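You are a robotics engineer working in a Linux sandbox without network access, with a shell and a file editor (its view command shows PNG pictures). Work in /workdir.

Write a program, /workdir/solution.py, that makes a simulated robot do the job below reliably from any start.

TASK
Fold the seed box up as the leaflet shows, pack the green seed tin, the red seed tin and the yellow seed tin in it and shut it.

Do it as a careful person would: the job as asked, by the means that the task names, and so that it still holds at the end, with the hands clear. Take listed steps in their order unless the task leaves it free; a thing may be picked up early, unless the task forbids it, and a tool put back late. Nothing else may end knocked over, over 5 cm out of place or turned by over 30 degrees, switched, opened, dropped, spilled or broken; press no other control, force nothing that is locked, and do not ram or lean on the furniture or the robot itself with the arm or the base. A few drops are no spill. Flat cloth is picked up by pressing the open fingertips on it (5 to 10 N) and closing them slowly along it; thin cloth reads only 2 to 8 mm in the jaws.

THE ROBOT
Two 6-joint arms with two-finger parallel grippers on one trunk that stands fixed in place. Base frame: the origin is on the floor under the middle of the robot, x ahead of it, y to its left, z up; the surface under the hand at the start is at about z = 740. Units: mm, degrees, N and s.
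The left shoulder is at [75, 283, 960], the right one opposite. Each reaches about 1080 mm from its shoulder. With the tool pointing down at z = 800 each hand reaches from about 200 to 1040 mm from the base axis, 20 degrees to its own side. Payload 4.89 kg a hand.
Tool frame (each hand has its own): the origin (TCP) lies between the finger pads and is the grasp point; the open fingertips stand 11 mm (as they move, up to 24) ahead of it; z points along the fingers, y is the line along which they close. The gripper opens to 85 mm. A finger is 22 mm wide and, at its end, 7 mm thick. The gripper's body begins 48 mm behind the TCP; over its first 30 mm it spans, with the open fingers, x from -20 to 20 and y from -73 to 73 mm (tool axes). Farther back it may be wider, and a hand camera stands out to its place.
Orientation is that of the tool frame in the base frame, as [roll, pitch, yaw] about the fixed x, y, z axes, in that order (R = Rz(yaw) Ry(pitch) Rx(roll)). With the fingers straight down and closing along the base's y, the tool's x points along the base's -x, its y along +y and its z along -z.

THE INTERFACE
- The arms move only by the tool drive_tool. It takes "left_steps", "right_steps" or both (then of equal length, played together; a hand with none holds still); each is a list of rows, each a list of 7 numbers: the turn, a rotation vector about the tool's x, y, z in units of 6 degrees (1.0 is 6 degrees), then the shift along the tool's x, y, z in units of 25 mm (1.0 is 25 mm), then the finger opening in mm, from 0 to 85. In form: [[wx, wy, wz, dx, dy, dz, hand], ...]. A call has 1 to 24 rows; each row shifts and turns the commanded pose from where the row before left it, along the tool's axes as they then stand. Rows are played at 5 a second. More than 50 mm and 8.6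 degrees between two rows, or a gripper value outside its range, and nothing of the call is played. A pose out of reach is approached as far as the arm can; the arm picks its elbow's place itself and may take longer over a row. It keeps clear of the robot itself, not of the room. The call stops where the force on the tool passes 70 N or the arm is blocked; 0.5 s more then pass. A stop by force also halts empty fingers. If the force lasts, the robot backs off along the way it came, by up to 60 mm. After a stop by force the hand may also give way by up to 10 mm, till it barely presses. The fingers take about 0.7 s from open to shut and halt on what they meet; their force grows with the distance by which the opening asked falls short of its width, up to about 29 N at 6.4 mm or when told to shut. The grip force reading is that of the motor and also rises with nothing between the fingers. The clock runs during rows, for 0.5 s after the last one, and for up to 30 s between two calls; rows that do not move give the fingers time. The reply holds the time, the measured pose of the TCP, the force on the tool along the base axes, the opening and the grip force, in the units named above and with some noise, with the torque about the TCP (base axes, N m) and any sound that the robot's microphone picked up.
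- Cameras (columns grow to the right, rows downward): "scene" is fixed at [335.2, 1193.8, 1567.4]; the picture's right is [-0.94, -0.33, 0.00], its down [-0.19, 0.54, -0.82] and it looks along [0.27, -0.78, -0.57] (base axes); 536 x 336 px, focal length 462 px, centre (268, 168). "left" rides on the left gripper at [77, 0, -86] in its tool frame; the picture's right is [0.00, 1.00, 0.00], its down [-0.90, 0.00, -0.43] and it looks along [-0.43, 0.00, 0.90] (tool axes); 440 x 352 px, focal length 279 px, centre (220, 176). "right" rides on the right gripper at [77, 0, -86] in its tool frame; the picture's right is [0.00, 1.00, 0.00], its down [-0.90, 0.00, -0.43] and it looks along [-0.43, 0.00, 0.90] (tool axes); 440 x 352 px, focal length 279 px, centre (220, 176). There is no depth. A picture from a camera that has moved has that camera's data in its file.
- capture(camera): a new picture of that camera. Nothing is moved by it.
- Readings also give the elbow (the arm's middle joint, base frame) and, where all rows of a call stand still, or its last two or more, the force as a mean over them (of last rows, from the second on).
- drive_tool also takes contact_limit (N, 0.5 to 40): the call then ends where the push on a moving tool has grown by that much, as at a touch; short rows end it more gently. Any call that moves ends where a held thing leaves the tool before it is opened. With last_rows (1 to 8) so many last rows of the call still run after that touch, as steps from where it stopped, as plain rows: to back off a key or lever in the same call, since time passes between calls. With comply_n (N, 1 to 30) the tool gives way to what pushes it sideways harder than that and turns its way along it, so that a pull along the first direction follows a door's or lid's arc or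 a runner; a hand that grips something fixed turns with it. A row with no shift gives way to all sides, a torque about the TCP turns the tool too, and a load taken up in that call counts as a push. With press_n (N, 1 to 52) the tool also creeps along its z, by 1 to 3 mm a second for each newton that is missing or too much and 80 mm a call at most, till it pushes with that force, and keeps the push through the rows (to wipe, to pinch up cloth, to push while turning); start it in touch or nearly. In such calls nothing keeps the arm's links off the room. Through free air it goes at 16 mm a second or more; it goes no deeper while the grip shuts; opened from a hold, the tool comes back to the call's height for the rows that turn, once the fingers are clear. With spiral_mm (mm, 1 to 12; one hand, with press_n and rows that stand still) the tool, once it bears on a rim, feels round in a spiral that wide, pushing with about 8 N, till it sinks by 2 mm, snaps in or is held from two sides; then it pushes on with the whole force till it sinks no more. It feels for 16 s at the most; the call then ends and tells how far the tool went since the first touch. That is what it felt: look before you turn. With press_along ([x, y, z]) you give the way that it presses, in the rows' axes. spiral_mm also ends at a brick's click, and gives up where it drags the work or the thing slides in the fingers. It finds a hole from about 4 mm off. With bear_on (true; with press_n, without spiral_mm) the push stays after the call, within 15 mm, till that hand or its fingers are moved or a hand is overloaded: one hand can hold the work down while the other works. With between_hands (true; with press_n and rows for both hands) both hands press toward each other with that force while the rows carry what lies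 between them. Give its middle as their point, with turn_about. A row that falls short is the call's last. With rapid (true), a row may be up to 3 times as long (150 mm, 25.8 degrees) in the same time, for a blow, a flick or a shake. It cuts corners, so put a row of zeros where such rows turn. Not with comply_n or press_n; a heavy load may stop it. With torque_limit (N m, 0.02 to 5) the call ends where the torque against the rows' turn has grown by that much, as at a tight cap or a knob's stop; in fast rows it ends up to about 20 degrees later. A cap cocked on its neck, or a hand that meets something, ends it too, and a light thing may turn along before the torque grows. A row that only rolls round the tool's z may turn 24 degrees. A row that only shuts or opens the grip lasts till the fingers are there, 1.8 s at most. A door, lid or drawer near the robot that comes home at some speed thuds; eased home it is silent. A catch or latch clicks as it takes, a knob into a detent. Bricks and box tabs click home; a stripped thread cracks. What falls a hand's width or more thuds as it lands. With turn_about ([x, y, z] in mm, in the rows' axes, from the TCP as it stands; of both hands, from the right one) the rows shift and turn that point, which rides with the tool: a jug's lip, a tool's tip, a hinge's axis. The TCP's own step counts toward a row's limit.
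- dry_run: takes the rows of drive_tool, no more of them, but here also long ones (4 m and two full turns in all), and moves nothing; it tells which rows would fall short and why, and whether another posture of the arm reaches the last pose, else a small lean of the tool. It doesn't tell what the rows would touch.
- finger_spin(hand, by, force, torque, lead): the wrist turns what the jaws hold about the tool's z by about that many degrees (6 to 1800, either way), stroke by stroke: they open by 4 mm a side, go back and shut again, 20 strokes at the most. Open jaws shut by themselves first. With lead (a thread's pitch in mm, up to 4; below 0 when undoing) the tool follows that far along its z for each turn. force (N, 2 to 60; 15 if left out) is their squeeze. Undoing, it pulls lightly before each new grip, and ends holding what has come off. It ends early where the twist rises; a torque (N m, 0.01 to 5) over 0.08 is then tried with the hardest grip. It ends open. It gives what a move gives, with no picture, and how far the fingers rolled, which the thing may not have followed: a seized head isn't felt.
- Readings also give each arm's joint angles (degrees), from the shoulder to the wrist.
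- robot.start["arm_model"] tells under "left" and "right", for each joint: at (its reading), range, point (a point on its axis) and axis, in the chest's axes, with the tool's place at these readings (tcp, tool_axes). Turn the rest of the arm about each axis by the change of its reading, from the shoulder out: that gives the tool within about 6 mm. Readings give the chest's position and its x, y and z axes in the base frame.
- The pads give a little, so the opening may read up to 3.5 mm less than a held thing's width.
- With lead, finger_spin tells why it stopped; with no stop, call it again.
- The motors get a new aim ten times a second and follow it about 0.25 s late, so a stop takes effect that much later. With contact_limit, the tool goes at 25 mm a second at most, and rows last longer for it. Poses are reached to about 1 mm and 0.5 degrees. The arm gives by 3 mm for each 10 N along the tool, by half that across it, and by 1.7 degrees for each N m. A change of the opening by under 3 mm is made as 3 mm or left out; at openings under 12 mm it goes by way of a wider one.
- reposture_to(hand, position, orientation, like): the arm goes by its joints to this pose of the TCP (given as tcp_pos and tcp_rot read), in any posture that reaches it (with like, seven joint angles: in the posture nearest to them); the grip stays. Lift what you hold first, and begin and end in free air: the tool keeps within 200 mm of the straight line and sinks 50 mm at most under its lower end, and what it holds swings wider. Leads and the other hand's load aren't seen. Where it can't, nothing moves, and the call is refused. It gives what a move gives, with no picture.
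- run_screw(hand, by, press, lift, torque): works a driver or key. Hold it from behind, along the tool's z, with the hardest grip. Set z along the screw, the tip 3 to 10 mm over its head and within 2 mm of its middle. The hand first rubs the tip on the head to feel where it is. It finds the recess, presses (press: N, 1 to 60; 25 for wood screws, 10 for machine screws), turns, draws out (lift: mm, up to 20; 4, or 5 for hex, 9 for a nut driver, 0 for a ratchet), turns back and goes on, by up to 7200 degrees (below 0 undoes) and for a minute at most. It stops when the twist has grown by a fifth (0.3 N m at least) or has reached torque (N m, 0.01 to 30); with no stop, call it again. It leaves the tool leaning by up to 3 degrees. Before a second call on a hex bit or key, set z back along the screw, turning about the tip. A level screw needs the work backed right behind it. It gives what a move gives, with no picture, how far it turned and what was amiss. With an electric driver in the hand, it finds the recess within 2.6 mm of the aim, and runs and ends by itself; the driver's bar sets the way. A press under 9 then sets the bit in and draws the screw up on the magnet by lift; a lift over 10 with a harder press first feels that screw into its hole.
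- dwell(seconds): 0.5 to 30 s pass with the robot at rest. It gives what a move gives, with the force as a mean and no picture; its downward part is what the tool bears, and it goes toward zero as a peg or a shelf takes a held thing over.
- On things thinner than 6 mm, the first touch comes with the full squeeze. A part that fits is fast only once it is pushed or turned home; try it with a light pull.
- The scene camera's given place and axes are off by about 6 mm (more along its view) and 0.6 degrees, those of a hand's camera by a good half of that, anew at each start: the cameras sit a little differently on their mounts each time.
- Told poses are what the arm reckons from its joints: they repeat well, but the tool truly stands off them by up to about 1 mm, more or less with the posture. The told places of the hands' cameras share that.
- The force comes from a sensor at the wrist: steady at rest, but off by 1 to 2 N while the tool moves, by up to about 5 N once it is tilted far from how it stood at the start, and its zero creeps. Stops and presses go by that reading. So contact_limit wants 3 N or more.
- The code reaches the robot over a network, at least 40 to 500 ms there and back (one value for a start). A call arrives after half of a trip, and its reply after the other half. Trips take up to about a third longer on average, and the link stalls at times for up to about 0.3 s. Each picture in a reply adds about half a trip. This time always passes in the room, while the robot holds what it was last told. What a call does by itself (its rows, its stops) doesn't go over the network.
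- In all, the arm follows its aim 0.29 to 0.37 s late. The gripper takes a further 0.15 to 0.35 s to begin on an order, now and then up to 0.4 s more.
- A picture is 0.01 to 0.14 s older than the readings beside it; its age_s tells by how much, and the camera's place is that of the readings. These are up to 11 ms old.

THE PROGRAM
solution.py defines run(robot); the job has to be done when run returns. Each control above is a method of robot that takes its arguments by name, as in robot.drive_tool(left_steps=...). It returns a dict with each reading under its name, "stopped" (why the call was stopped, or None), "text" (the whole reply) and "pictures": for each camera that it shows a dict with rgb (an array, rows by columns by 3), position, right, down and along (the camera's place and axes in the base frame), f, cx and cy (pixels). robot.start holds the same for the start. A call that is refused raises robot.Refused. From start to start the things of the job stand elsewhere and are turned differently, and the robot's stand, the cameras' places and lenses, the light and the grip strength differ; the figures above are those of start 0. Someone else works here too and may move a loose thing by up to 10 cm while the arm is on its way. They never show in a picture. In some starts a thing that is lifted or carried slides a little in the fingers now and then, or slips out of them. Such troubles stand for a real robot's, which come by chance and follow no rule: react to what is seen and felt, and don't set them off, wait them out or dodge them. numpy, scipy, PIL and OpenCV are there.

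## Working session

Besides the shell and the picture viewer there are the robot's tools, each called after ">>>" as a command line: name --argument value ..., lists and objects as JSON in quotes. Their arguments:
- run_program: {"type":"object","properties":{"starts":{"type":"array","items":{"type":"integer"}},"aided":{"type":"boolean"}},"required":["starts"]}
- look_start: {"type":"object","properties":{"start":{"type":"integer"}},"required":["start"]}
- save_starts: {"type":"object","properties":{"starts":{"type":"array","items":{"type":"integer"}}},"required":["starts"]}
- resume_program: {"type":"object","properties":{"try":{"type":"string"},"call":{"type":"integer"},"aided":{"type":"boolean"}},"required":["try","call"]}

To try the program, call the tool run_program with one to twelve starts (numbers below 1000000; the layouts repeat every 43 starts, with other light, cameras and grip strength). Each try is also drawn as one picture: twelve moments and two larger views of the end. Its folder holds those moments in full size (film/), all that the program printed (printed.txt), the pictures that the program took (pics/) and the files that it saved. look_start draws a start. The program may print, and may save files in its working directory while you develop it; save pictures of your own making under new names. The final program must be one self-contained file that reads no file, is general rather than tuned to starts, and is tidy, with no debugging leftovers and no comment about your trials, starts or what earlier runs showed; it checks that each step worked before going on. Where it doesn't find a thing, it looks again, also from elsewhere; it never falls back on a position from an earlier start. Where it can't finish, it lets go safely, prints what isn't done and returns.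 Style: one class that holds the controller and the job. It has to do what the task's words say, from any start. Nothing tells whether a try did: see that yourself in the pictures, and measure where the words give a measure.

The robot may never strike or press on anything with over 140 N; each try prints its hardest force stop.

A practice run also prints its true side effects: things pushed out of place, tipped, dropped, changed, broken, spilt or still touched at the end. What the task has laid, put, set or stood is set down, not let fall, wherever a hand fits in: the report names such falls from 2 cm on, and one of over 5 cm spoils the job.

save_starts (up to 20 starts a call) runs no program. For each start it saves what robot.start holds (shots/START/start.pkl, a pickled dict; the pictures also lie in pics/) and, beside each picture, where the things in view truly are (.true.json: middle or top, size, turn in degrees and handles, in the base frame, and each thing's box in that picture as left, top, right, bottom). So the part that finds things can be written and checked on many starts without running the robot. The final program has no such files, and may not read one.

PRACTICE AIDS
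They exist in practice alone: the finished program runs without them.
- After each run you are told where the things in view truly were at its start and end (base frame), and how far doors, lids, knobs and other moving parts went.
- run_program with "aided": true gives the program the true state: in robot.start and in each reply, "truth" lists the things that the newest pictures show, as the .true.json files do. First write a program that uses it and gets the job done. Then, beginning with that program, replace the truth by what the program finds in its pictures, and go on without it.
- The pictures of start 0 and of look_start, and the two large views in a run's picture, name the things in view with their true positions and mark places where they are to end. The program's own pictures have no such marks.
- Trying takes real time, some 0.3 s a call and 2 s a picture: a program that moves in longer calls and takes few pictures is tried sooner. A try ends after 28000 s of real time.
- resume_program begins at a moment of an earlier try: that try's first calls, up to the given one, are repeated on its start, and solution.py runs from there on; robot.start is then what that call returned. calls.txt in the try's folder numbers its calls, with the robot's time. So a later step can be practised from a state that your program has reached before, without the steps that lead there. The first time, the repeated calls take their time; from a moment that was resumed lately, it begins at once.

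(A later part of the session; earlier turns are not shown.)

```bash
cd /workdir && sed -n 1,420p solution.py
```

```text
"""Folds the seed box, packs the three seed tins into it and shuts it.

Box frame: origin under the middle of the box's floor, u away from the robot, v toward the lid,
z up from the bench. Units are mm, degrees, N and s.
"""
import re
from contextlib import suppress
from types import SimpleNamespace

import cv2
import numpy as np
from scipy.optimize import least_squares
from scipy.spatial.transform import Rotation


def vec(*values):
    return np.array(values, float)


def unit(v):
    return np.asarray(v, float) / np.linalg.norm(v)


def sin(angle):
    return np.sin(np.radians(angle))


def cos(angle):
    return np.cos(np.radians(angle))


def wrap(angle, period=360):
    return (angle + period / 2) % period - period / 2


def about(axis, angle):
    return Rotation.from_rotvec(np.radians(angle) * np.asarray(axis, float)).as_matrix()


def heading(angle):
    """Direction in the box's v-z plane, counted from v toward z."""
    return vec(0, cos(angle), sin(angle))


U, V, Z = np.eye(3)


def down(lean=0, yaw=0, tilt=0):
    """Tool pointing down, turned by yaw, its wrist leant toward -v by lean and toward -u by tilt."""
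    return about(U, lean) @ about(V, -tilt) @ about(Z, yaw) @ np.diag([-1.0, 1.0, -1.0])


def other(hand):
    return "left" if hand == "right" else "right"


def mirrored(half):
    return half + [(-u, v) for u, v in reversed(half)]


def blank_panels():
    """Name: (parent, a point of its crease, direction away from the crease, outline when flat)."""
    panels = {
        "floor": (None, (0, 0), (0, 0), mirrored([(96.5, -91.6), (96.5, 91.4)])),
        "front wall": ("floor", (0, -91.6), (0, -1), mirrored([(97, -91.6), (97, -142.5)])),
        "wall top": ("front wall", (0, -142.5), (0, -1), mirrored([(95, -142.5), (95, -149.5)])),
        "inner wall": ("wall top", (0, -149.5), (0, -1), mirrored(
            [(95, -149.5), (92.3, -200.2), (72, -200.2), (70, -203.2), (37, -203.2), (35, -200.2)])),
        "back wall": ("floor", (0, 91.4), (0, 1), mirrored([(97, 91.4), (97, 142.4)])),
        "lid": ("back wall", (0, 142.4), (0, 1), mirrored([(93.5, 142.4), (93.5, 315.6)])),
        "flap": ("lid", (0, 315.6), (0, 1), mirrored([(88.5, 315.6), (76.3, 359.6)])),
    }
    side = [(96.5, -88.3), (149, -88.3), (149, 88.3), (96.5, 88.3)]
    ear = [(99.5, 88.3), (147.2, 88.3), (147.2, 127.6), (136.5, 149.3), (99.5, 149.5)]
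    wing = [(92, 146), (108.9, 154.8), (122.1, 170.5), (136, 195.2), (136, 293.6), (92, 311)]
    for flank, su in FLANKS.items():
        panels[f"{flank} side"] = ("floor", (su * 96.5, 0), (su, 0), [(su * u, v) for u, v in side])
        panels[f"{flank} wing"] = ("lid", (su * 92, 230), (su, 0), [(su * u, v) for u, v in wing])
        for end, sv in (("front", -1), ("back", 1)):
            panels[f"{flank} {end} ear"] = (
                f"{flank} side", (su * 122, sv * 88.3), (0, sv), [(su * u, sv * v) for u, v in ear])
    return panels


HANDS = ("left", "right")
FLANKS = {"near": -1, "far": 1}
PANELS = blank_panels()
CARD = 3.0
CARD_WARMTH = 0.26
EDGE_BLEED = 0.5
TIN = vec(84, 54, 19)
COLOURS = ("green", "red", "yellow")
SLOTS = {"green": (0, 48, 0), "red": (38, -27, 90), "yellow": (-38, -27, 90)}
LOCKED = {"front wall": 90, "wall top": 82, "inner wall": 98, "near side": 89.5, "far side": 89.5,
          "near front ear": 90, "far front ear": 90}
FRONT_CREASE = vec(0, -91.6, CARD / 2)
BACK_CREASE = vec(0, 91.4, CARD / 2)
SETBACK = 110
# Ways to hold the box down: the hand, its spot (u, v), lean and force, and the v that the other hand looks from.
HOLDS = {"sides": ("right", (0, -25), 30, 42, 110), "front": ("left", (0, 40), -25, 35, -130),
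         "lid": ("right", (0, 185), 30, 42, 320), "back": ("right", (30, 30), 33, 30, 260)}


class SeedBoxJob:
    """Controller for both arms, the vision that finds box and tins, and the job's steps."""

    class Failed(Exception):
        """A step could not be completed."""

    class Blocked(Failed):
        """A move was stopped by force or fell short."""

    def __init__(self, robot):
        self.robot = robot
        self.now = robot.start
        chest = np.array(robot.start["chest position"], float)
        self.shoulders = {h: chest + robot.start["arm_model"][h]["point"][0] for h in HANDS}
        self.height_errors = dict.fromkeys(HANDS, 0.0)
        self.aims = {h: (*self.measured(h), 85.0) for h in HANDS}
        self.pressing = {}
        self.hold = None
        self.mounts = {h: np.zeros(6) for h in HANDS}
        self.bench_colour = {}
        self.bench = 740.0
        self.bench_front = self.bench_end = None
        self.box = self.station = None
        self.folds = dict.fromkeys(PANELS, 0.0)
        self.tins = {}
        self.fallen = set()
        self.unsettled = set()
        self.packed = set()
        self.clicks = 0

    # ---------------------------------------------------------------- readings and arm geometry

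    def call(self, control, **arguments):
        reply = getattr(self.robot, control)(**arguments)
        self.now = {**self.now, **reply}
        self.clicks += reply["text"].partition("heard:")[2].count("click")
        return reply

    def measured(self, hand):
        turn = Rotation.from_euler("xyz", self.now[f"{hand}_tcp_rot"], degrees=True).as_matrix()
        return self.now[f"{hand}_tcp_pos"] - self.height_errors[hand] * Z, turn

    def opening(self, hand):
        return self.now[f"{hand}_grip_width"]

    @staticmethod
    def finger_spread(opening):
        return 37 - (85.4 - opening) / 2

    def tip_length(self, opening):
        """How far the fingertips stand ahead of the TCP; their links swing them forward as they shut."""
        return np.sqrt(57.5 ** 2 - self.finger_spread(opening) ** 2) - 32.6

    def arm_joints(self, hand, tcp, turn):
        """The arm's joints from the wrist inward, and how much further it could stretch."""
        side = 1 if hand == "left" else -1
        shoulder = self.shoulders[hand]
        wrist = tcp - 242 * turn[:, 2]
        dx, dy = (wrist - shoulder)[:2]
        azimuth = np.arctan2(dy, dx) + side * np.arcsin(min(1, 134 / np.hypot(dx, dy)))
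        ahead, across = vec(np.cos(azimuth), np.sin(azimuth), 0), vec(-np.sin(azimuth), np.cos(azimuth), 0)
        knuckle = wrist - 100 * unit(np.cross(turn[:, 2], across))
        out, up = (knuckle - shoulder) @ ahead, knuckle[2] - shoulder[2]
        stretch = np.hypot(out, up)
        pitch = np.arctan2(up, out) + np.arccos(min(1, (425 ** 2 + stretch ** 2 - 392 ** 2) / (850 * stretch)))
        elbow = shoulder + 425 * (np.cos(pitch) * ahead + np.sin(pitch) * Z)
        return [wrist, knuckle, knuckle + side * 127 * across, elbow], 817 - stretch

    def spare_reach(self, hand, pose):
        return self.arm_joints(hand, *pose[:2])[1]

    def robot_balls(self, hand, with_arm):
        """Balls (x, y, z, radius) that cover a gripper and, if asked, its arm."""
        def rod(start, end, radius):
            count = int(np.linalg.norm(end - start) / (0.7 * radius)) + 2
            return [np.append(point, radius) for point in np.linspace(start, end, count)]

        opening = self.opening(hand)
        tip, spread, swing = self.tip_length(opening), self.finger_spread(opening), 46 * (85 - opening) / 85
        balls = []
        for s in (1, -1):
            inner, outer = vec(0, s * (13.2 + spread), tip - 44.5), vec(0, s * (31.2 + spread), tip - 51)
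            crank = vec(0, s * (30.6 + 31.7 * cos(swing - 7)), -83 + 31.7 * sin(swing - 7))
            for x in (-7 * U, 7 * U):
                pad = x + vec(0, s * (opening / 2 + 4), tip)
                balls += rod(pad - 4 * Z, pad - 37 * Z, 5) + rod(inner + x, outer + x, 8)
                balls += rod(outer + x, crank + x, 8) + rod(inner + 2 * x, vec(0, s * 13.2, -77) + 2 * x, 7)
            balls += rod(vec(0, s * (opening / 2 + 7), tip - 11), inner, 7)
        if with_arm:
            balls += rod(-95 * Z, -200 * Z, 42) + [vec(-38, 0, -96, 26), vec(83, 0, -98, 25), vec(55, 0, -115, 15)]
        tcp, turn = self.measured(hand)
        balls = [np.append(turn @ ball[:3] + tcp, ball[3]) for ball in balls]
        if with_arm:
            joints = [tcp - 200 * turn[:, 2]] + self.arm_joints(hand, tcp, turn)[0]
            for start, end in zip(joints, joints[1:]):
                balls += rod(start, end, 52)
        return np.array(balls)

    # ---------------------------------------------------------------- moving

    def world(self, point):
        return vec(*self.box[:2], self.bench) + about(Z, self.box[2]) @ np.asarray(point, float)

    def local(self, point):
        return about(Z, -self.box[2]) @ (point - self.world((0, 0, 0)))

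    def base_pose(self, point, turn, opening=0, touch=(0, 0), span=None):
        """Tool pose that puts the spot touch (tool x, y) of the fingertips, opened to span, on a point."""
        tip = vec(*touch, self.tip_length(opening if span is None else span))
        return point - turn @ tip, turn, opening

    def pose(self, point, turn, opening=0, touch=(0, 0), span=None):
        """Like base_pose, with point and turn given in the box frame."""
        return self.base_pose(self.world(point), about(Z, self.box[2]) @ turn, opening, touch, span)

    def fingertip(self, hand, touch=(0, 0)):
        tcp, turn = self.measured(hand)
        return self.local(tcp + turn @ vec(*touch, self.tip_length(self.opening(hand))))

    def shifted(self, hand, shift, opening=None):
        tcp, turn, aimed = self.aims[hand]
        return tcp + shift, turn, aimed if opening is None else opening

    def anchor(self, hand):
        """Takes the measured pose for the commanded one, as holds in free air and after a stop."""
        self.aims[hand] = (*self.measured(hand), self.aims[hand][2])

    def interpolate(self, paths, step):
        """Splits the hands' paths into equally many poses, each within one row of the one before."""
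        previous, poses = dict(self.aims), {hand: [] for hand in paths}
        for goals in zip(*paths.values()):
            turns = [Rotation.from_matrix(previous[h][1].T @ g[1]).as_rotvec(True) for h, g in zip(paths, goals)]
            count = int(np.ceil(max(1, *(np.linalg.norm(t) / 8 for t in turns), *(
                np.linalg.norm(g[0] - previous[h][0]) / step for h, g in zip(paths, goals))) - 1e-6))
            for hand, goal, turn in zip(paths, goals, turns):
                tcp, start, _ = previous[hand]
                poses[hand] += [(tcp + (goal[0] - tcp) * k / count, start @ about(turn, k / count), goal[2])
                                for k in range(1, count + 1)]
                previous[hand] = goal
        return poses

    def rows(self, hand, poses):
        rows = []
        for tcp, turn, opening in poses:
            from_tcp, from_turn, _ = self.aims[hand]
            rows.append([*(Rotation.from_matrix(from_turn.T @ turn).as_rotvec(True) / 6).tolist(),
                         *(from_turn.T @ (tcp - from_tcp) / 25).tolist(), float(opening)])
            self.aims[hand] = (tcp, turn, opening)
        return rows

    def drive(self, paths, step=40, carrying=False, **options):
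        """Plays the hands' paths together. Tells whether they ran out, not ended by a touch or a slip."""
        poses = self.interpolate(paths, step)
        while any(poses.values()):
            steps = {f"{hand}_steps": self.rows(hand, path[:24]) for hand, path in poses.items()}
            reply = self.call("drive_tool", **steps, **options)
            stop = reply["stopped"] or ""
            if not stop and "as far as the arm can" not in reply["text"]:
                poses = {hand: path[24:] for hand, path in poses.items()}
                continue
            row = re.search(r"stopped in row (\d+)", reply["text"])
            done = int(row.group(1)) if row else 1
            for hand, path in poses.items():
                self.aims[hand] = (*self.measured(hand), path[min(done, len(path)) - 1][2])
            if "left the tool" in stop and not carrying:
                poses = self.interpolate({hand: path[done - 1:] for hand, path in poses.items()}, step)
            elif "left the tool" in stop or (stop and "contact_limit" in options):
                return False
            else:
                if stop:
                    self.pressing.clear()
                    for hand in HANDS:
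                        self.anchor(hand)
                raise self.Blocked(stop or "a pose was out of reach")
        return True

    def go(self, hand, *path, **options):
        return self.drive({hand: path}, **options)

    def travel(self, hand, goal, height=85):
        """Up to a safe height, across and down to a pose in free air."""
        def raised(pose):
            tip = pose[0] + pose[1][:, 2] * self.tip_length(pose[2])
            return pose[0] + Z * max(0, self.bench + height - tip[2]), *pose[1:]

        if hand == "left" and self.folds["back wall"] > 15:
            height = 270
        self.release(hand)
        path = []
        for pose in (raised(self.aims[hand]), raised(goal), goal):
            last = path[-1] if path else self.aims[hand]
            if np.linalg.norm(pose[0] - last[0]) > 1 or abs(pose[1] - last[1]).max() > 0.01 or pose[2] != last[2]:
                path.append(pose)
        if path:
            self.go(hand, *path, goal)
            self.anchor(hand)

    def press(self, hand, path, force, direction, **options):
        """Follows a path while pushing along a direction of the base frame with that force."""
        along = self.aims[hand][1].T @ direction
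        self.go(hand, *path, press_n=force, press_along=along.tolist(), **options)
        load = max(0, -direction @ self.now[f"{hand}_contact_force"])
        give = load * (0.28 + 0.25 * abs(direction[2]))
        creep = (self.measured(hand)[0] - self.aims[hand][0]) @ direction + give
        self.aims[hand] = self.shifted(hand, direction * creep)
        return load

    def downward(self, hand):
        """The way to press so that the arm, which gives outward as it gives upward, pushes straight down."""
        outward = unit((self.aims[hand][0] - self.shoulders[hand]) * (1, 1, 0))
        return -unit(Z + 0.2 * outward)

    def bear_down(self, hand, force, rows=6):
        """Presses down from just above a surface, and keeps pressing until the hand is released."""
        direction = self.downward(hand)
        load = self.press(hand, [self.shifted(hand, 2 * direction)] * rows, force, direction, bear_on=True)
        self.pressing[hand] = direction * (0.6 * force + 8)
        return load > 0.6 * force

    def release(self, hand):
        if hand in self.pressing:
            back = -self.pressing.pop(hand)
            self.go(hand, self.shifted(hand, back), self.shifted(hand, back + 6 * Z), step=8)
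            self.anchor(hand)


    # ---------------------------------------------------------------- pictures

    def snap(self, hand):
        """A hand camera's picture as colours relative to the bench, with the robot masked out."""
        picture = self.call("capture", camera=hand)["pictures"][hand]
        logs = np.log(cv2.GaussianBlur(picture["rgb"].astype(np.float32), (0, 0), 0.8) + 4)
        red, green, blue = logs.transpose(2, 0, 1)
        view = SimpleNamespace(
            hand=hand, origin=picture["position"] - self.height_errors[hand] * Z, f=picture["f"],
            axes=np.column_stack([picture[k] for k in ("right", "down", "along")]),
            centre=vec(picture["cx"], picture["cy"]) - 0.5,
            warm=red - blue, tint=green - (red + blue) / 2, light=logs.mean(axis=2))
        view.rough = np.sqrt((cv2.blur(view.light ** 2, (5, 5)) - cv2.blur(view.light, (5, 5)) ** 2).clip(0))
        covered = np.zeros(red.shape, np.uint8)
        for name in HANDS:
            balls = self.robot_balls(name, with_arm=name != hand)
            pixels, depths = self.project(view, balls[:, :3])
            for pixel, depth, radius in zip(pixels, depths, balls[:, 3]):
                if depth > radius + 10:
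                    size = view.f * (radius + (2 if name == hand else 6)) / np.sqrt(depth ** 2 - radius ** 2)
                    cv2.circle(covered, tuple(int(c) for c in pixel), int(size) + 1, 1, -1)
        dark = view.light < np.percentile(view.light, 80) - 1.1
        view.clear = (covered == 0) & (cv2.dilate(dark.astype(np.uint8), np.ones((3, 3))) == 0)
        if hand not in self.bench_colour:
            self.bench_colour[hand] = self.palest_colour(view)
        view.warm -= self.bench_colour[hand][0]
        view.tint -= self.bench_colour[hand][1]
        view.clear_card = view.clear & (abs(view.tint - 0.15 * np.maximum(view.warm, 0)) < 0.12)
        return view

    @staticmethod
    def palest_colour(view):
        """The bench's colour: the strongest of the colours that are cooler than card and straw."""
        warm, tint = view.warm[view.clear], view.tint[view.clear]
        levels = np.percentile(warm, 8) + np.arange(-0.02, 0.15, 0.01)
        level = max(levels, key=lambda x: np.count_nonzero(abs(warm - x) < 0.03))
        near = abs(warm - level) < 0.05
        return float(np.median(warm[near])), float(np.median(tint[near]))

    def camera(self, view, mount=None):
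        mount = self.mounts[view.hand] if mount is None else mount
        return view.origin + view.axes @ mount[:3], view.axes @ about(mount[3:], 1)

    def project(self, view, points, mount=None):
        origin, axes = self.camera(view, mount)
        local = (points - origin) @ axes
        return view.centre + view.f * local[..., :2] / np.maximum(local[..., 2:], 1), local[..., 2]

    def unproject(self, view, pixels, height):
        origin, axes = self.camera(view)
        rays = np.concatenate([(pixels - view.centre) / view.f, np.ones_like(pixels[..., :1])], -1) @ axes.T
        return origin + rays * (self.bench + height - origin[2]) / np.minimum(rays[..., 2:], -0.05)

    @staticmethod
    def sample(picture, pixels):
        pixels = pixels.astype(np.float32)
        return cv2.remap(picture.astype(np.float32, copy=False), pixels[..., 0], pixels[..., 1], cv2.INTER_LINEAR)

    @staticmethod
    def cardness(view):
        """1 where the picture shows card, -1 where it shows the bench, 0 where it doesn't tell."""
        return np.clip(3 * (2 * view.warm / CARD_WARMTH - 1), -1, 1) * view.clear_card

    def plan_view(self, view, picture, corner, shape, cell):
        """A picture laid flat on the bench: rows run along the base's x, columns along its y."""
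        rows, columns = np.indices(shape)
        points = np.dstack([corner[0] + cell * rows, corner[1] + cell * columns, np.full(shape, self.bench)])
        return self.sample(picture, self.project(view, points)[0])

    def on_bench(self, points, margin):
        return (points[..., 0] > self.bench_front + margin) & (points[..., 1] > self.bench_end + margin)

    def bench_border(self, views, corner, size, axis):
        """Where, along the base's x or y, the ground gives way to the bench's grey in a patch; else None."""
        plans = [self.plan_view(v, -self.cardness(v), corner, np.array(size) // 2, 2) for v in views]
        grey = cv2.blur(np.moveaxis(np.clip(sum(plans), -1, 1), axis, 0).astype(np.float32), (1, 7))
        rise = np.minimum(grey[8:], -grey[:-8]).clip(0).sum(axis=1)
        return corner[axis] + 2 * int(rise.argmax()) + 7 if rise.max() > (60, 30)[axis] else None

    def find_bench(self, views):
        """Finds the bench's front edge and its right-hand end."""
        self.bench_front = self.bench_border(views, (330, -760), (600, 1360), 0)
        self.bench_end = self.bench_front and self.bench_border(views, (self.bench_front + 10, -760), (250, 600), 1)
        return self.bench_end is not None

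    # ---------------------------------------------------------------- finding the box

    def place_panels(self, box, folds):
        """Each panel's turn and shift from its flat outline into the base frame."""
        placed = {"floor": (about(Z, box[2]), vec(box[0], box[1], self.bench))}
        for name, (parent, crease, outward, _) in PANELS.items():
```

View /workdir/runs/069_start65/film.png

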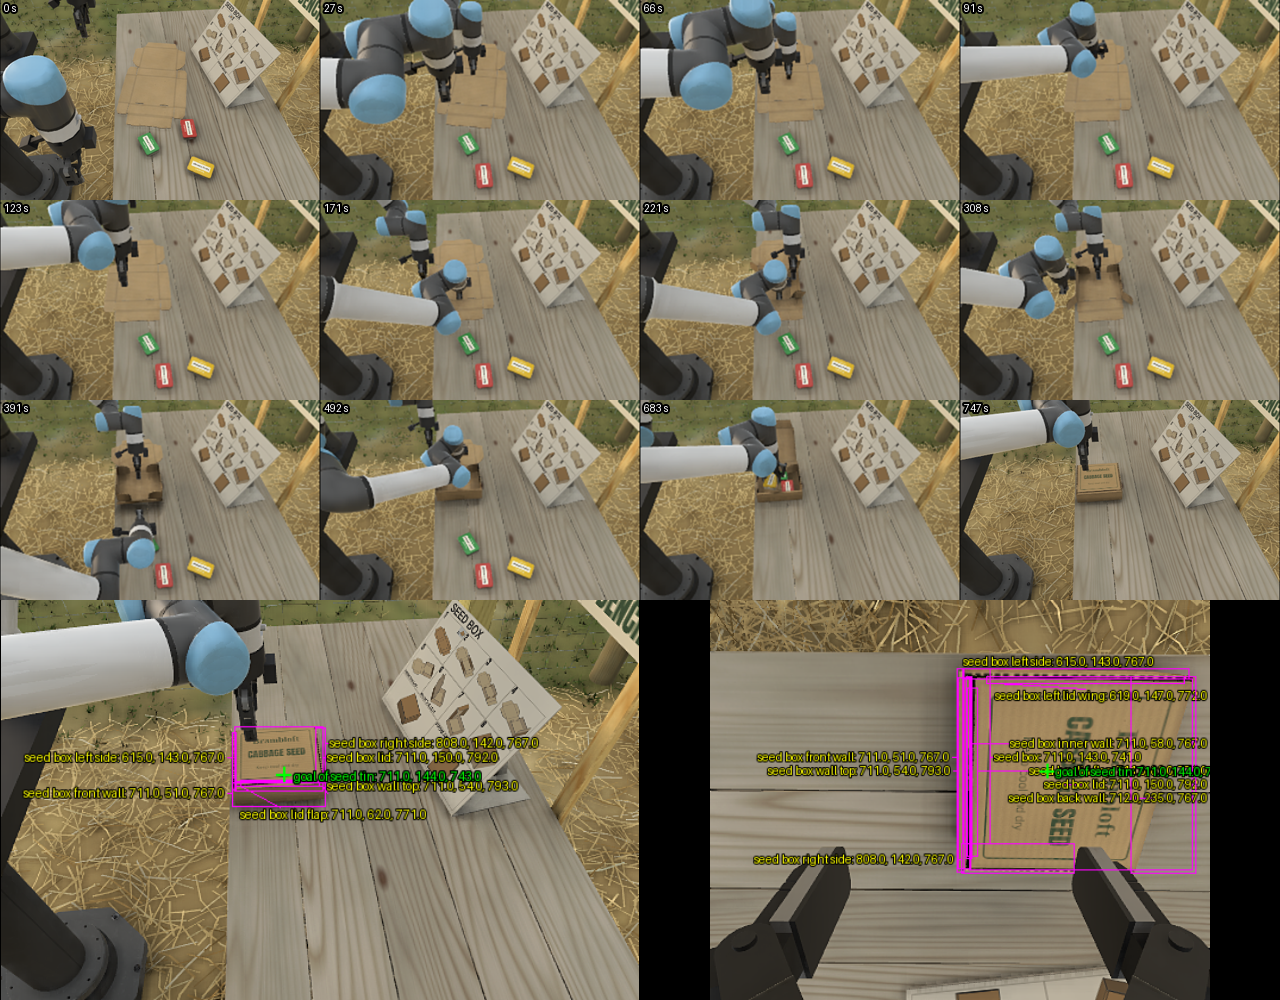

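```bash
cd /workdir && sed -n 420,860p solution.py
```

```text
        for name, (parent, crease, outward, _) in PANELS.items():
            if parent:
                turn, shift = placed[parent]
                pivot = vec(*crease, CARD / 2)
                fold = about((outward[1], -outward[0], 0), folds[name])
                placed[name] = (turn @ fold, turn @ (pivot - fold @ pivot) + shift)
        return placed

    def silhouette(self, placed, to_pixels, shape):
        mask = np.zeros(shape, np.uint8)
        for name, (turn, shift) in placed.items():
            corners = np.array([(u, v, z) for u, v in PANELS[name][3] for z in (0, CARD)]) @ turn.T + shift
            hull = cv2.convexHull(np.round(to_pixels(corners).clip(-9000, 9000) * 8).astype(np.int32))
            cv2.fillConvexPoly(mask, hull, 1, shift=3)
        return mask

    def seen_outline(self, view, placed, mount=None, zoom=1):
        shape = zoom * np.array(view.warm.shape)
        return self.silhouette(placed, lambda points: zoom * self.project(view, points, mount)[0], shape)

    def search_box(self, views, turns, reach):
        """Coarse pose of the box: its outline is slid and turned over the pictures laid flat."""
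        cell, half = 4, 105
        span = half + int(reach / cell)
        corner = self.box[:2] - cell * span
        rows, columns = np.indices((2 * span + 1,) * 2)
        inside = self.on_bench(np.dstack([corner[0] + cell * rows, corner[1] + cell * columns]), 4)
        plans = [self.plan_view(v, self.cardness(v), corner, inside.shape, cell) * inside for v in views]
        best = (-np.inf, self.box)
        for turn in turns:
            placed = self.place_panels(self.box + turn * Z, self.folds)
            score = 0
            for view, plan in zip(views, plans):
                def flat(points):
                    cast = self.unproject(view, self.project(view, points)[0], 0)
                    cast = np.where(points[:, 2:] < self.bench + 2 * CARD, points, cast)
                    return ((cast[:, :2] - self.box[:2]) / cell + half)[:, ::-1]
                mask = self.silhouette(placed, flat, (2 * half + 1,) * 2)
                pattern = 2.0 * mask - cv2.dilate(mask, np.ones((13, 13)))
                score = score + cv2.matchTemplate(plan, pattern.astype(np.float32), cv2.TM_CCORR)
            if score.max() > best[0]:
                spot = np.unravel_index(score.argmax(), score.shape)
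                best = (score.max(), vec(*(corner + cell * (np.array(spot) + half)), self.box[2] + turn))
        return best[1]

    def trace_edges(self, view, placed, reach, mount=None):
        """Looks across the model's outline, up to reach pixels, for the step from card to bench."""
        mask = self.seen_outline(view, placed, mount, zoom=4)
        names, spots, pixels, normals = [], [], [], []
        for name, (turn, shift) in placed.items():
            outline = np.array([(u, v, 0) for u, v in PANELS[name][3]], float)
            for start, end in zip(outline, np.roll(outline, -1, axis=0)):
                count = int(np.linalg.norm(end - start) / 5)
                if count < 3:
                    continue
                line = np.linspace(start, end, count + 1)[1:-1]
                faces = np.stack([line, line + CARD * Z])
                seen = self.project(view, faces @ turn.T + shift, mount)[0]
                run = seen[0, -1] - seen[0, 0]
                if np.linalg.norm(run) < count - 2:
                    continue
                for normal in (unit((run[1], -run[0])), unit((-run[1], run[0]))):
                    outer = int((seen[1] - seen[0]).mean(axis=0) @ normal > 0)
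                    names += [name] * len(line)
                    spots.append(faces[outer])
                    pixels.append(seen[outer])
                    normals.append(np.tile(normal, (len(line), 1)))
        names, spots, pixels, normals = np.array(names), np.vstack(spots), np.vstack(pixels), np.vstack(normals)
        probes = pixels[:, None] + normals[:, None] * vec(-4, 0, 0.6, 2.5, 4, 7)[:, None]
        keep = self.sample(mask, 4 * probes[:, 2:]).max(axis=1) < 0.5
        keep &= self.sample(view.clear_card, probes).min(axis=1) > 0.99
        keep &= self.on_bench(self.unproject(view, probes[:, -1], 0), 4)
        if not keep.any():
            return None
        names, spots, pixels, normals = names[keep], spots[keep], pixels[keep], normals[keep]
        offsets = np.arange(-reach - 4, reach + 4.1, 0.5)
        rays = pixels[:, None] + normals[:, None] * offsets[:, None]
        warm = self.sample(view.warm, rays)
        blocked = 1 - self.sample(view.clear_card, rays)
        level = cv2.blur(warm, (5, 1))
        inner, outer = level[:, 2:-14], level[:, 14:-2]
        slope = warm[:, 6:-10] - warm[:, 10:-6]
        valid = (inner - outer > 0.12) & (outer < 0.7 * CARD_WARMTH) & (cv2.blur(blocked, (17, 1))[:, 8:-8] < 0.01)
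        score = np.where(valid, slope * (1 - 0.3 * abs(offsets[8:-8]) / reach), 0)
        peak = score.argmax(axis=1)[:, None]
        window = peak + 8 + np.arange(-4, 5)
        weight = np.take_along_axis(-np.gradient(warm, axis=1), window, axis=1).clip(1e-4) ** 2
        offset = (weight * offsets[window]).sum(axis=1) / weight.sum(axis=1) + EDGE_BLEED
        found = score.max(axis=1) > 0.04
        return SimpleNamespace(view=view, tried=len(found), names=names[found], spots=spots[found],
                               normals=normals[found], pixels=(pixels + normals * offset[:, None])[found])

    def fit_box(self, views, box, hinges=None, mounts=(), reaches=(12, 6, 3), traces=None):
        """Fits the box's pose, hinges (name: how far it may be off) and cameras' mounts to the outline seen.

        The outline is traced anew for each reach; traces that are given serve for the first."""
        hinges = hinges or {}
        first = np.concatenate([box, [self.folds[h] for h in hinges]] + [np.zeros(6)] * len(mounts))
        spread = np.concatenate([[20, 20, 6] if mounts else [1.5, 1.5, 0.6], list(hinges.values())]
                                + [[5] * 3 + [0.5] * 3] * len(mounts))

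        def unpack(x):
            folds = {**self.folds, **dict(zip(hinges, x[3:]))}
            return folds, {**self.mounts, **dict(zip(mounts, x[3 + len(hinges):].reshape(-1, 6)))}

        def misses(x, traces):
            folds, cameras = unpack(x)
            placed = self.place_panels(x[:3], folds)
            result = []
            for trace in traces:
                points = np.empty_like(trace.spots)
                for name, (turn, shift) in placed.items():
                    part = trace.names == name
                    points[part] = trace.spots[part] @ turn.T + shift
                pixels = self.project(trace.view, points, cameras[trace.view.hand])[0]
                result.append(((pixels - trace.pixels) * trace.normals).sum(axis=1))
            return np.concatenate(result + [(x - first) / spread])

        x = first
        for index, reach in enumerate(reaches):
            folds, cameras = unpack(x)
            if index or not traces:
                placed = self.place_panels(x[:3], folds)
                traces = [t for t in (self.trace_edges(v, placed, reach, cameras[v.hand]) for v in views) if t]
            x = least_squares(misses, x, args=(traces,), bounds=(first - 45, first + 45), loss="cauchy",
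                              f_scale=reach / 4, x_scale=spread, max_nfev=20).x
        matched = int(np.count_nonzero(abs(misses(x, traces)[:-len(x)]) < 1.5))
        share = matched / max(1, sum(t.tried for t in traces))
        folds, cameras = unpack(x)
        return SimpleNamespace(box=x[:3], folds=folds, mounts=cameras, traces=traces, matched=matched, share=share,
                               good=matched >= 35 and share > 0.6)

    def agreement(self, view, box, folds):
        """How many more pixels of card than of bench, or of the rough ground beyond it, the box would cover."""
        rows, columns = np.indices(view.warm.shape)
        ground = self.unproject(view, np.dstack([columns, rows]).astype(float), 0)
        smoothness = np.clip(2 - cv2.erode(view.rough, np.ones((5, 5))) / 0.012, -1, 1)
        cardness = self.cardness(view)
        evidence = np.where(self.on_bench(ground, 6), cardness, 0.5 * np.minimum(smoothness, cardness) * view.clear)
        return (evidence * self.seen_outline(view, self.place_panels(box, folds))).sum()

    def likeliest(self, view, options):
        """The folds among options that explain the picture best; on a tie, the earliest."""
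        if len(options) == 1:
            return options[0]
        scores = np.array([self.agreement(view, self.box, {**self.folds, **option}) for option in options])
        return options[int(np.argmax(scores > scores.max() - 120))]

    def ear_angle(self, view, name):
        """The angle at which an ear's fluted top edge shows against the box's floor; 0 if it doesn't."""
        _, root, bend, end, _ = (vec(u, v, CARD / 2) for u, v in PANELS[name][3])
        rim = np.vstack([np.linspace(root, bend, 14)[2:], np.linspace(bend, end, 6)[1:-1]])
        contrasts = {0: 0.04}
        for angle in range(45, 126, 2):
            turn, shift = self.place_panels(self.box, {**self.folds, name: angle})[name]
            pixels = self.project(view, rim @ turn.T + shift)[0]
            contrasts[angle] = np.percentile(self.sample(view.rough, pixels[None]), 10)
        return max(contrasts, key=contrasts.get)

    # ---------------------------------------------------------------- finding the tins

    def tin_shapes(self, view, mask, colour):
        """Middle and turn of each patch of the mask that could be a tin; whole tells that all of its face shows."""
        mask = mask & (view.light > np.percentile(view.light, 80) - 1.5)
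        mask = cv2.morphologyEx(mask.astype(np.uint8), cv2.MORPH_OPEN, np.ones((3, 3)))
        count, labels = cv2.connectedComponents(cv2.dilate(mask, np.ones((7, 7))))
        for label in range(1, count):
            pixels = np.argwhere((labels == label) & (mask > 0))[:, ::-1].astype(np.float32)
            if len(pixels) < 40:
                continue
            hull = cv2.convexHull(pixels)[:, 0].astype(float)
            flat = self.unproject(view, hull, TIN[2] - 2)[:, :2].astype(np.float32)
            middle, sides, turn = cv2.minAreaRect(flat)
            size = vec(max(sides), min(sides))
            if self.on_bench(np.array(middle), 0) and 35 < size[0] < 115 and size[1] < 80:
                yield SimpleNamespace(colour=colour, at=np.array(middle), size=size,
                                      turn=wrap(turn + 90 * (sides[1] > sides[0]), 180),
                                      whole=bool((abs(size - TIN[:2]) < (7, 8)).all()))

    def find_tin(self, view, colour):
        """The tin with a lid of that colour; one that has fallen may also show its bare bottom."""
        warm, tint = view.warm, view.tint
        paint = {"green": (tint > 0.2) & (warm < 0.15),
                 "red": (tint < -0.15) & (warm > 0.3),
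                 "yellow": (tint > 0.19) & (warm > 0.6) & (view.light > np.median(view.light) - 0.45)}[colour]
        shapes = list(self.tin_shapes(view, paint, colour))
        if colour in self.fallen:
            shapes += [bare for bare in self.tin_shapes(view, (warm < -0.09) & view.clear, colour) if bare.whole
                       and all(np.linalg.norm(bare.at - at) > 30 for at, *_ in self.neighbours(bare))]
        return min(shapes, key=lambda shape: abs(shape.size - TIN[:2]).sum(), default=None)

    def note_tins(self, view):
        """Updates the tins that this picture shows in full, or shows for the first time."""
        for colour in COLOURS:
            tin = self.find_tin(view, colour)
            if tin and (tin.whole or colour not in self.tins):
                self.tins[colour] = tin

    @property
    def locked(self):
        """Whether the inner wall holds the front wall and the sides upright."""
        return all(self.folds[name] == angle for name, angle in LOCKED.items())

    def locate(self, views, turns=range(-32, 33, 4), reach=130, unsure=()):
        """Updates the box's pose and its loose folds from pictures; tells whether they showed it well enough."""
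        hinges = {name: 12 if name in unsure else 4 for name, angle in self.folds.items()
                  if (abs(angle) > 8 or name in unsure) and not (self.locked and name in LOCKED)}
        fits = [self.fit_box(views, start, hinges) for start in (self.box, self.search_box(views, turns, reach))]
        scores = [sum(self.agreement(view, fit.box, fit.folds) for view in views) for fit in fits]
        moved = np.linalg.norm((fits[1].box - self.box) * (1, 1, 2)) > 10
        fit = fits[1] if scores[1] > scores[0] + 300 and (moved or not fits[0].good) else fits[0]
        if fit.good:
            self.box, self.folds = fit.box, fit.folds
        return fit.good

    def lookout(self, v, height=225, u=-40):
        return self.base_pose(self.world((0, 0, 0)) + (u, v, height), down(), 85)

    def look(self, hand, v, options=({},)):
        """Finds the box anew, folded as in the likeliest of the options, if need be from other viewpoints."""
        outward = 1 if hand == "left" else -1
        for further, height, u in ((0, 225, -40), (20, 300, -70), (60, 260, 10)):
            self.travel(hand, self.lookout(v + outward * further, height, u))
            view = self.snap(hand)
            self.note_tins(view)
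            option = self.likeliest(view, options)
            self.folds.update(option)
            if self.locate([view], unsure=option):
                return view
        raise self.Failed("the box can't be made out")

    def look_on(self, options=({},)):
        """Looks with the hand that isn't holding the box."""
        holder, *_, v = HOLDS[self.hold]
        return self.look(other(holder), v, options)

    def measure(self, hinge, expected):
        """Reads a hinge's angle from a picture; of angles that look alike, the one nearest the expected."""
        is_ear = hinge.endswith(" ear")
        angles = sorted(range(-45 * is_ear, 121, 15), key=lambda angle: abs(angle - expected))
        view = self.look_on([{hinge: angle} for angle in [expected] + angles])
        if is_ear and self.folds[hinge] > 15:
            self.folds[hinge] = self.ear_angle(view, hinge)
        return self.folds[hinge]

    # ---------------------------------------------------------------- setting the work out

    def survey(self):
        """Finds the bench, the blank and the tins from above, and picks the place to work at."""
        for x, y, z in ((540, 250, 1100), (620, 330, 1120), (500, 170, 1060)):
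            self.drive({hand: [(vec(x, side * y, z), down(), 85)] * 2 for hand, side in zip(HANDS, (1, -1))})
            views = [self.snap(hand) for hand in HANDS]
            if not self.find_bench(views):
                continue
            self.box = vec(self.bench_front + 190, 150, 0)
            self.box = self.search_box(views, range(-100, 260, 4), 300)
            closer = self.search_box(views[:1], range(-4, 5, 2), 20)
            fit = self.fit_box(views, closer, mounts=HANDS, reaches=(16, 8, 4, 3))
            if fit.good:
                self.box, self.mounts = fit.box, fit.mounts
            for view in views:
                self.note_tins(view)
            if fit.good and self.find_bench(views) and len(self.tins) == len(COLOURS):
                break
        else:
            raise self.Failed("the bench, the blank or a tin was not found")
        x = self.bench_front + SETBACK
        y = next(y for y in range(260, -200, -5) if self.spare_reach(
            "right", self.base_pose(vec(x, y + 48, self.bench + 70), down())) > 24)
        self.station = vec(x, y, 0)

    def drag_box(self):
        """Drags the box toward the work place under a fingertip, which slips; the right camera watches."""
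        watch = vec(self.station[0] - 30, min(self.box[1], self.station[1]) - 230, self.bench + 280)
        self.travel("right", self.base_pose(watch, down(18), 85))
        spot = about(Z, -self.box[2]) @ (40 * V)
        above, touching = (self.base_pose(self.world(spot + z * Z), down()) for z in (62, CARD + 5))
        self.travel("left", above)
        if not self.land("left", touching, 12, leeway=5 + TIN[2] * len(self.packed)):
            return
        leeway = (85, 85) if self.folds["near side"] < 15 else (50, 30)
        for _ in range(6):
            if not self.locate([self.snap("right")], range(-16, 17, 4)):
                return
            way = (self.station - self.box)[:2]
            if (abs(way) < (3, 6)).all() or (abs(self.fingertip("left") - spot)[:2] > leeway).any():
                return
            way[1] *= way[0] > -40
            stroke = 1.3 * way * min(1, 1.3 * min(leeway) / np.linalg.norm(way))
            stroke[0] = max(stroke[0], self.bench_front + 25 - self.measured("left")[0][0])
            self.press("left", [self.shifted("left", vec(*stroke, 0))] * 2, 12, -Z, step=12)
            self.box = self.box + 0.6 * vec(*stroke, 0)

    def turn_box(self):
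        """Pushes one end of the blank away from the robot, so that it swings round its other half."""
        angle = -np.clip(self.box[2], -16, 30)
        spot, pivot = (vec(-132, 255, 0), vec(0, -60, 0)) if angle < 0 else (vec(-92.5, -180, 0), vec(0, 180, 0))
        self.travel("right", self.base_pose(vec(self.station[0], -280, self.bench + 230), down(), 85))
        self.travel("left", self.pose(spot + vec(-14, 0, 12), down(), touch=(-11, 0)))
        if self.go("left", self.pose(spot - 12 * U, down(), touch=(-11, 0)), step=4, contact_limit=6):
            turns = [about(Z, a) for a in np.linspace(0, angle, 6)]
            self.go("left", *(self.pose(pivot + t @ (spot - pivot), t @ down(), touch=(-11, 0)) for t in turns), step=8)
            self.box = vec(*self.world(pivot - turns[-1] @ pivot)[:2], self.box[2] + angle)
            self.go("left", self.shifted("left", -8 * U))

    def set_pivot(self, hand):
        """Sets a fingertip on the middle of the floor, for the blank to turn about. Tells whether it is there."""
        turn = down(30 if hand == "right" else -30)
        self.travel(hand, self.base_pose(self.world(60 * Z), turn))
        return self.land(hand, self.base_pose(self.world((CARD + 5) * Z), turn), 8)

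    def swing_lid_out(self):
        """Pushes round the front end of a blank that lies the other way round, so that its lid leaves the bench."""
        def beside(angle, gap=0, height=-1.5):
            point = about(Z, angle) @ (spot - gap * inward + height * Z)
            return self.pose(point, down(yaw=yaw + angle), touch=(-11, 0))

        at_ear, at_inner_wall = (vec(-120, -149.5, 0), V, 90, 150), (vec(94, -176, 0), -U, 180, 90)
        spot, inward, yaw, goal = at_ear if self.box[2] > 165 else at_inner_wall
        swung = max(-30, goal - self.box[2])
        self.travel("left", beside(0, 14, 20))
        if self.set_pivot("right") and self.land("left", beside(0, 14, 5), 8):
            self.press("left", [*map(beside, np.linspace(0, swung, 7)), beside(swung, 10)], 5, -Z, step=8)
            self.box = self.box + swung * Z
        self.travel("left", self.shifted("left", 85 * Z))

    def swing_lid_in(self):
        """Swings the overhanging lid further round on a slanted finger, which lifts it back over the bench's edge."""
        def under(yaw, depth=12, height=-4):
            spot = self.world((0, 0, height)) + about(Z, yaw) @ vec(depth - 136, 215, 0)
            return self.base_pose(spot, about(Z, 60 + yaw / 3) @ down(tilt=45), touch=(-11, 0))

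        start, goal = self.box[2], 38
        self.travel("right", under(start, -14, -30))
        if self.set_pivot("left"):
            self.box = vec(*self.box[:2], (start + goal) / 2)
            arc = map(under, np.linspace(start, goal, 12))
            self.go("right", under(start, height=-30), *arc, under(goal, -25), step=8)
        self.travel("right", self.base_pose(vec(self.station[0], -280, self.bench + 230), down(), 85))

    def bring_box(self, slack):
        """Brings the box to the work place, square to the bench as long as its ends lie flat."""
        for _ in range(10 + int(abs(self.box[2]) / 12)):
            off = abs(self.box - self.station) / (6, 12, 2)
            askew = off[2] > slack and self.folds["front wall"] < 15
            if off[:2].max() <= slack and not askew:
                return
            self.clear_tins()
            if not askew or off[:2].max() > (2 if self.box[2] > 50 else 4):
                self.drag_box()
            elif self.box[2] > 105:
                self.swing_lid_out()
            elif self.box[2] > 50:
                self.swing_lid_in()
            else:
                self.turn_box()
            self.look("left", 110)
        raise self.Failed("the box could not be brought within reach of both hands")

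    def feel_height(self, hand):
        """Presses on the blank to learn by how much the hand's told height is off."""
        self.travel(hand, self.pose((0, 0, 30), down()))
        if self.land(hand, self.pose((0, 0, CARD + 5), down()), 12):
            self.height_errors[hand] += np.clip(self.fingertip(hand)[2] - CARD / 2, -2.5, 2.5)

    def calibrate(self):
        """Finds how each camera sits on its mount, from four views of the flat blank."""
        tours = {"left": [((0, 10, 130), down(-15, 70)), ((0, 300, 175), down(yaw=-90)), ((-40, 100, 240), down())],
                 "right": [((-20, 20, 130), down(20, -70)), ((-50, 30, 230), down()), ((0, -110, 175), down(yaw=90))]}
        self.bring_box(2.5)
        views = []
        for hand in reversed(HANDS):
            self.travel(other(hand), self.lookout(340 if hand == "right" else -170))
            views.append(self.snap(other(hand)))
            self.feel_height(hand)
            for point, turn in tours[hand]:
                self.travel(hand, self.pose(point, turn, 85))
                views.append(self.snap(hand))
        alone = [self.fit_box([view], self.search_box([view], [0], 24), reaches=(12, 8, 6)) for view in views]
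        traces = [trace for fit in alone for trace in fit.traces]
        fit = self.fit_box(views, self.box, mounts=HANDS, reaches=(16, 8, 4, 3), traces=traces)
        if fit.share < 0.85:
            self.look("left", 110)
            return False
        self.box, self.mounts = fit.box, fit.mounts
        self.bench_front = self.bench_border(views, (self.bench_front - 30, -300), (60, 1100), 0) or self.bench_front
        self.station[0] = self.bench_front + SETBACK
        return True

    def set_out(self):
        self.repeat("the blank could not be set out and measured", self.calibrate)
        self.bring_box(1)

    # ---------------------------------------------------------------- sliding tins

    @staticmethod
    def gap(one, two):
        """Clear distance between rectangles (middle, turn, half sizes); the first may have many middles."""
        gaps = []
        for angle in (one[1], one[1] + 90, two[1], two[1] + 90):
            extent = sum(r[2][0] * abs(cos(angle - r[1])) + r[2][1] * abs(sin(angle - r[1])) for r in (one, two))
            gaps.append(abs((one[0] - two[0]) @ vec(cos(angle), sin(angle))) - extent)
        return np.max(gaps, axis=0)

    def wall_gap(self, rectangle):
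        """Clear distance between a rectangle inside the box and its walls."""
        middles, turn, half = rectangle
        spots = (middles - self.box[:2]) @ about(Z, self.box[2])[:2, :2]
        room = vec(95, 86.5) - abs(about(Z, turn - self.box[2])[:2, :2]) @ half
        return (room - abs(spots - (0, 3))).min(axis=-1)

    @staticmethod
    def patch(box, v, half):
        return box[:2] + v * vec(-sin(box[2]), cos(box[2])), box[2], half

    def footprint(self, box):
        if self.locked:
            return self.patch(box, 130, (100, 225))
        return self.patch(box, 77, (148, 280))

    def work_area(self):
        """What has to be free of tins: the blank's way to the work place and the fingers' room there."""
        way = [self.footprint(self.box + share * (self.station - self.box)) for share in (0.25, 0.5, 0.75, 1)]
        if self.locked:
            return way
        way += [self.footprint(self.station + angle * Z) for angle in np.arange(self.box[2], 45, -15)]
        return way + [self.patch(self.station, -220, (25, 25)), self.patch(self.station, -45, (185, 95))]

    def in_box(self, tin):
        return self.locked and self.wall_gap((tin.at, 0, vec(0, 0))) > 0

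    def box_gap(self, tin, spots, half):
        """Clear distance from the box's walls of a rectangle, turned like the tin and on its side of them."""
        rectangle = (spots, tin.turn, vec(*half))
        return self.wall_gap(rectangle) if self.in_box(tin) else self.gap(rectangle, self.footprint(self.box))

    def neighbours(self, tin):
        return [(t.at, t.turn, TIN[:2] / 2) for t in self.tins.values() if t.colour != tin.colour]

    def grasp_room(self, tin, spots):
        """By how much the tin, lying at these spots, is within reach and leaves room for the open fingers."""
```

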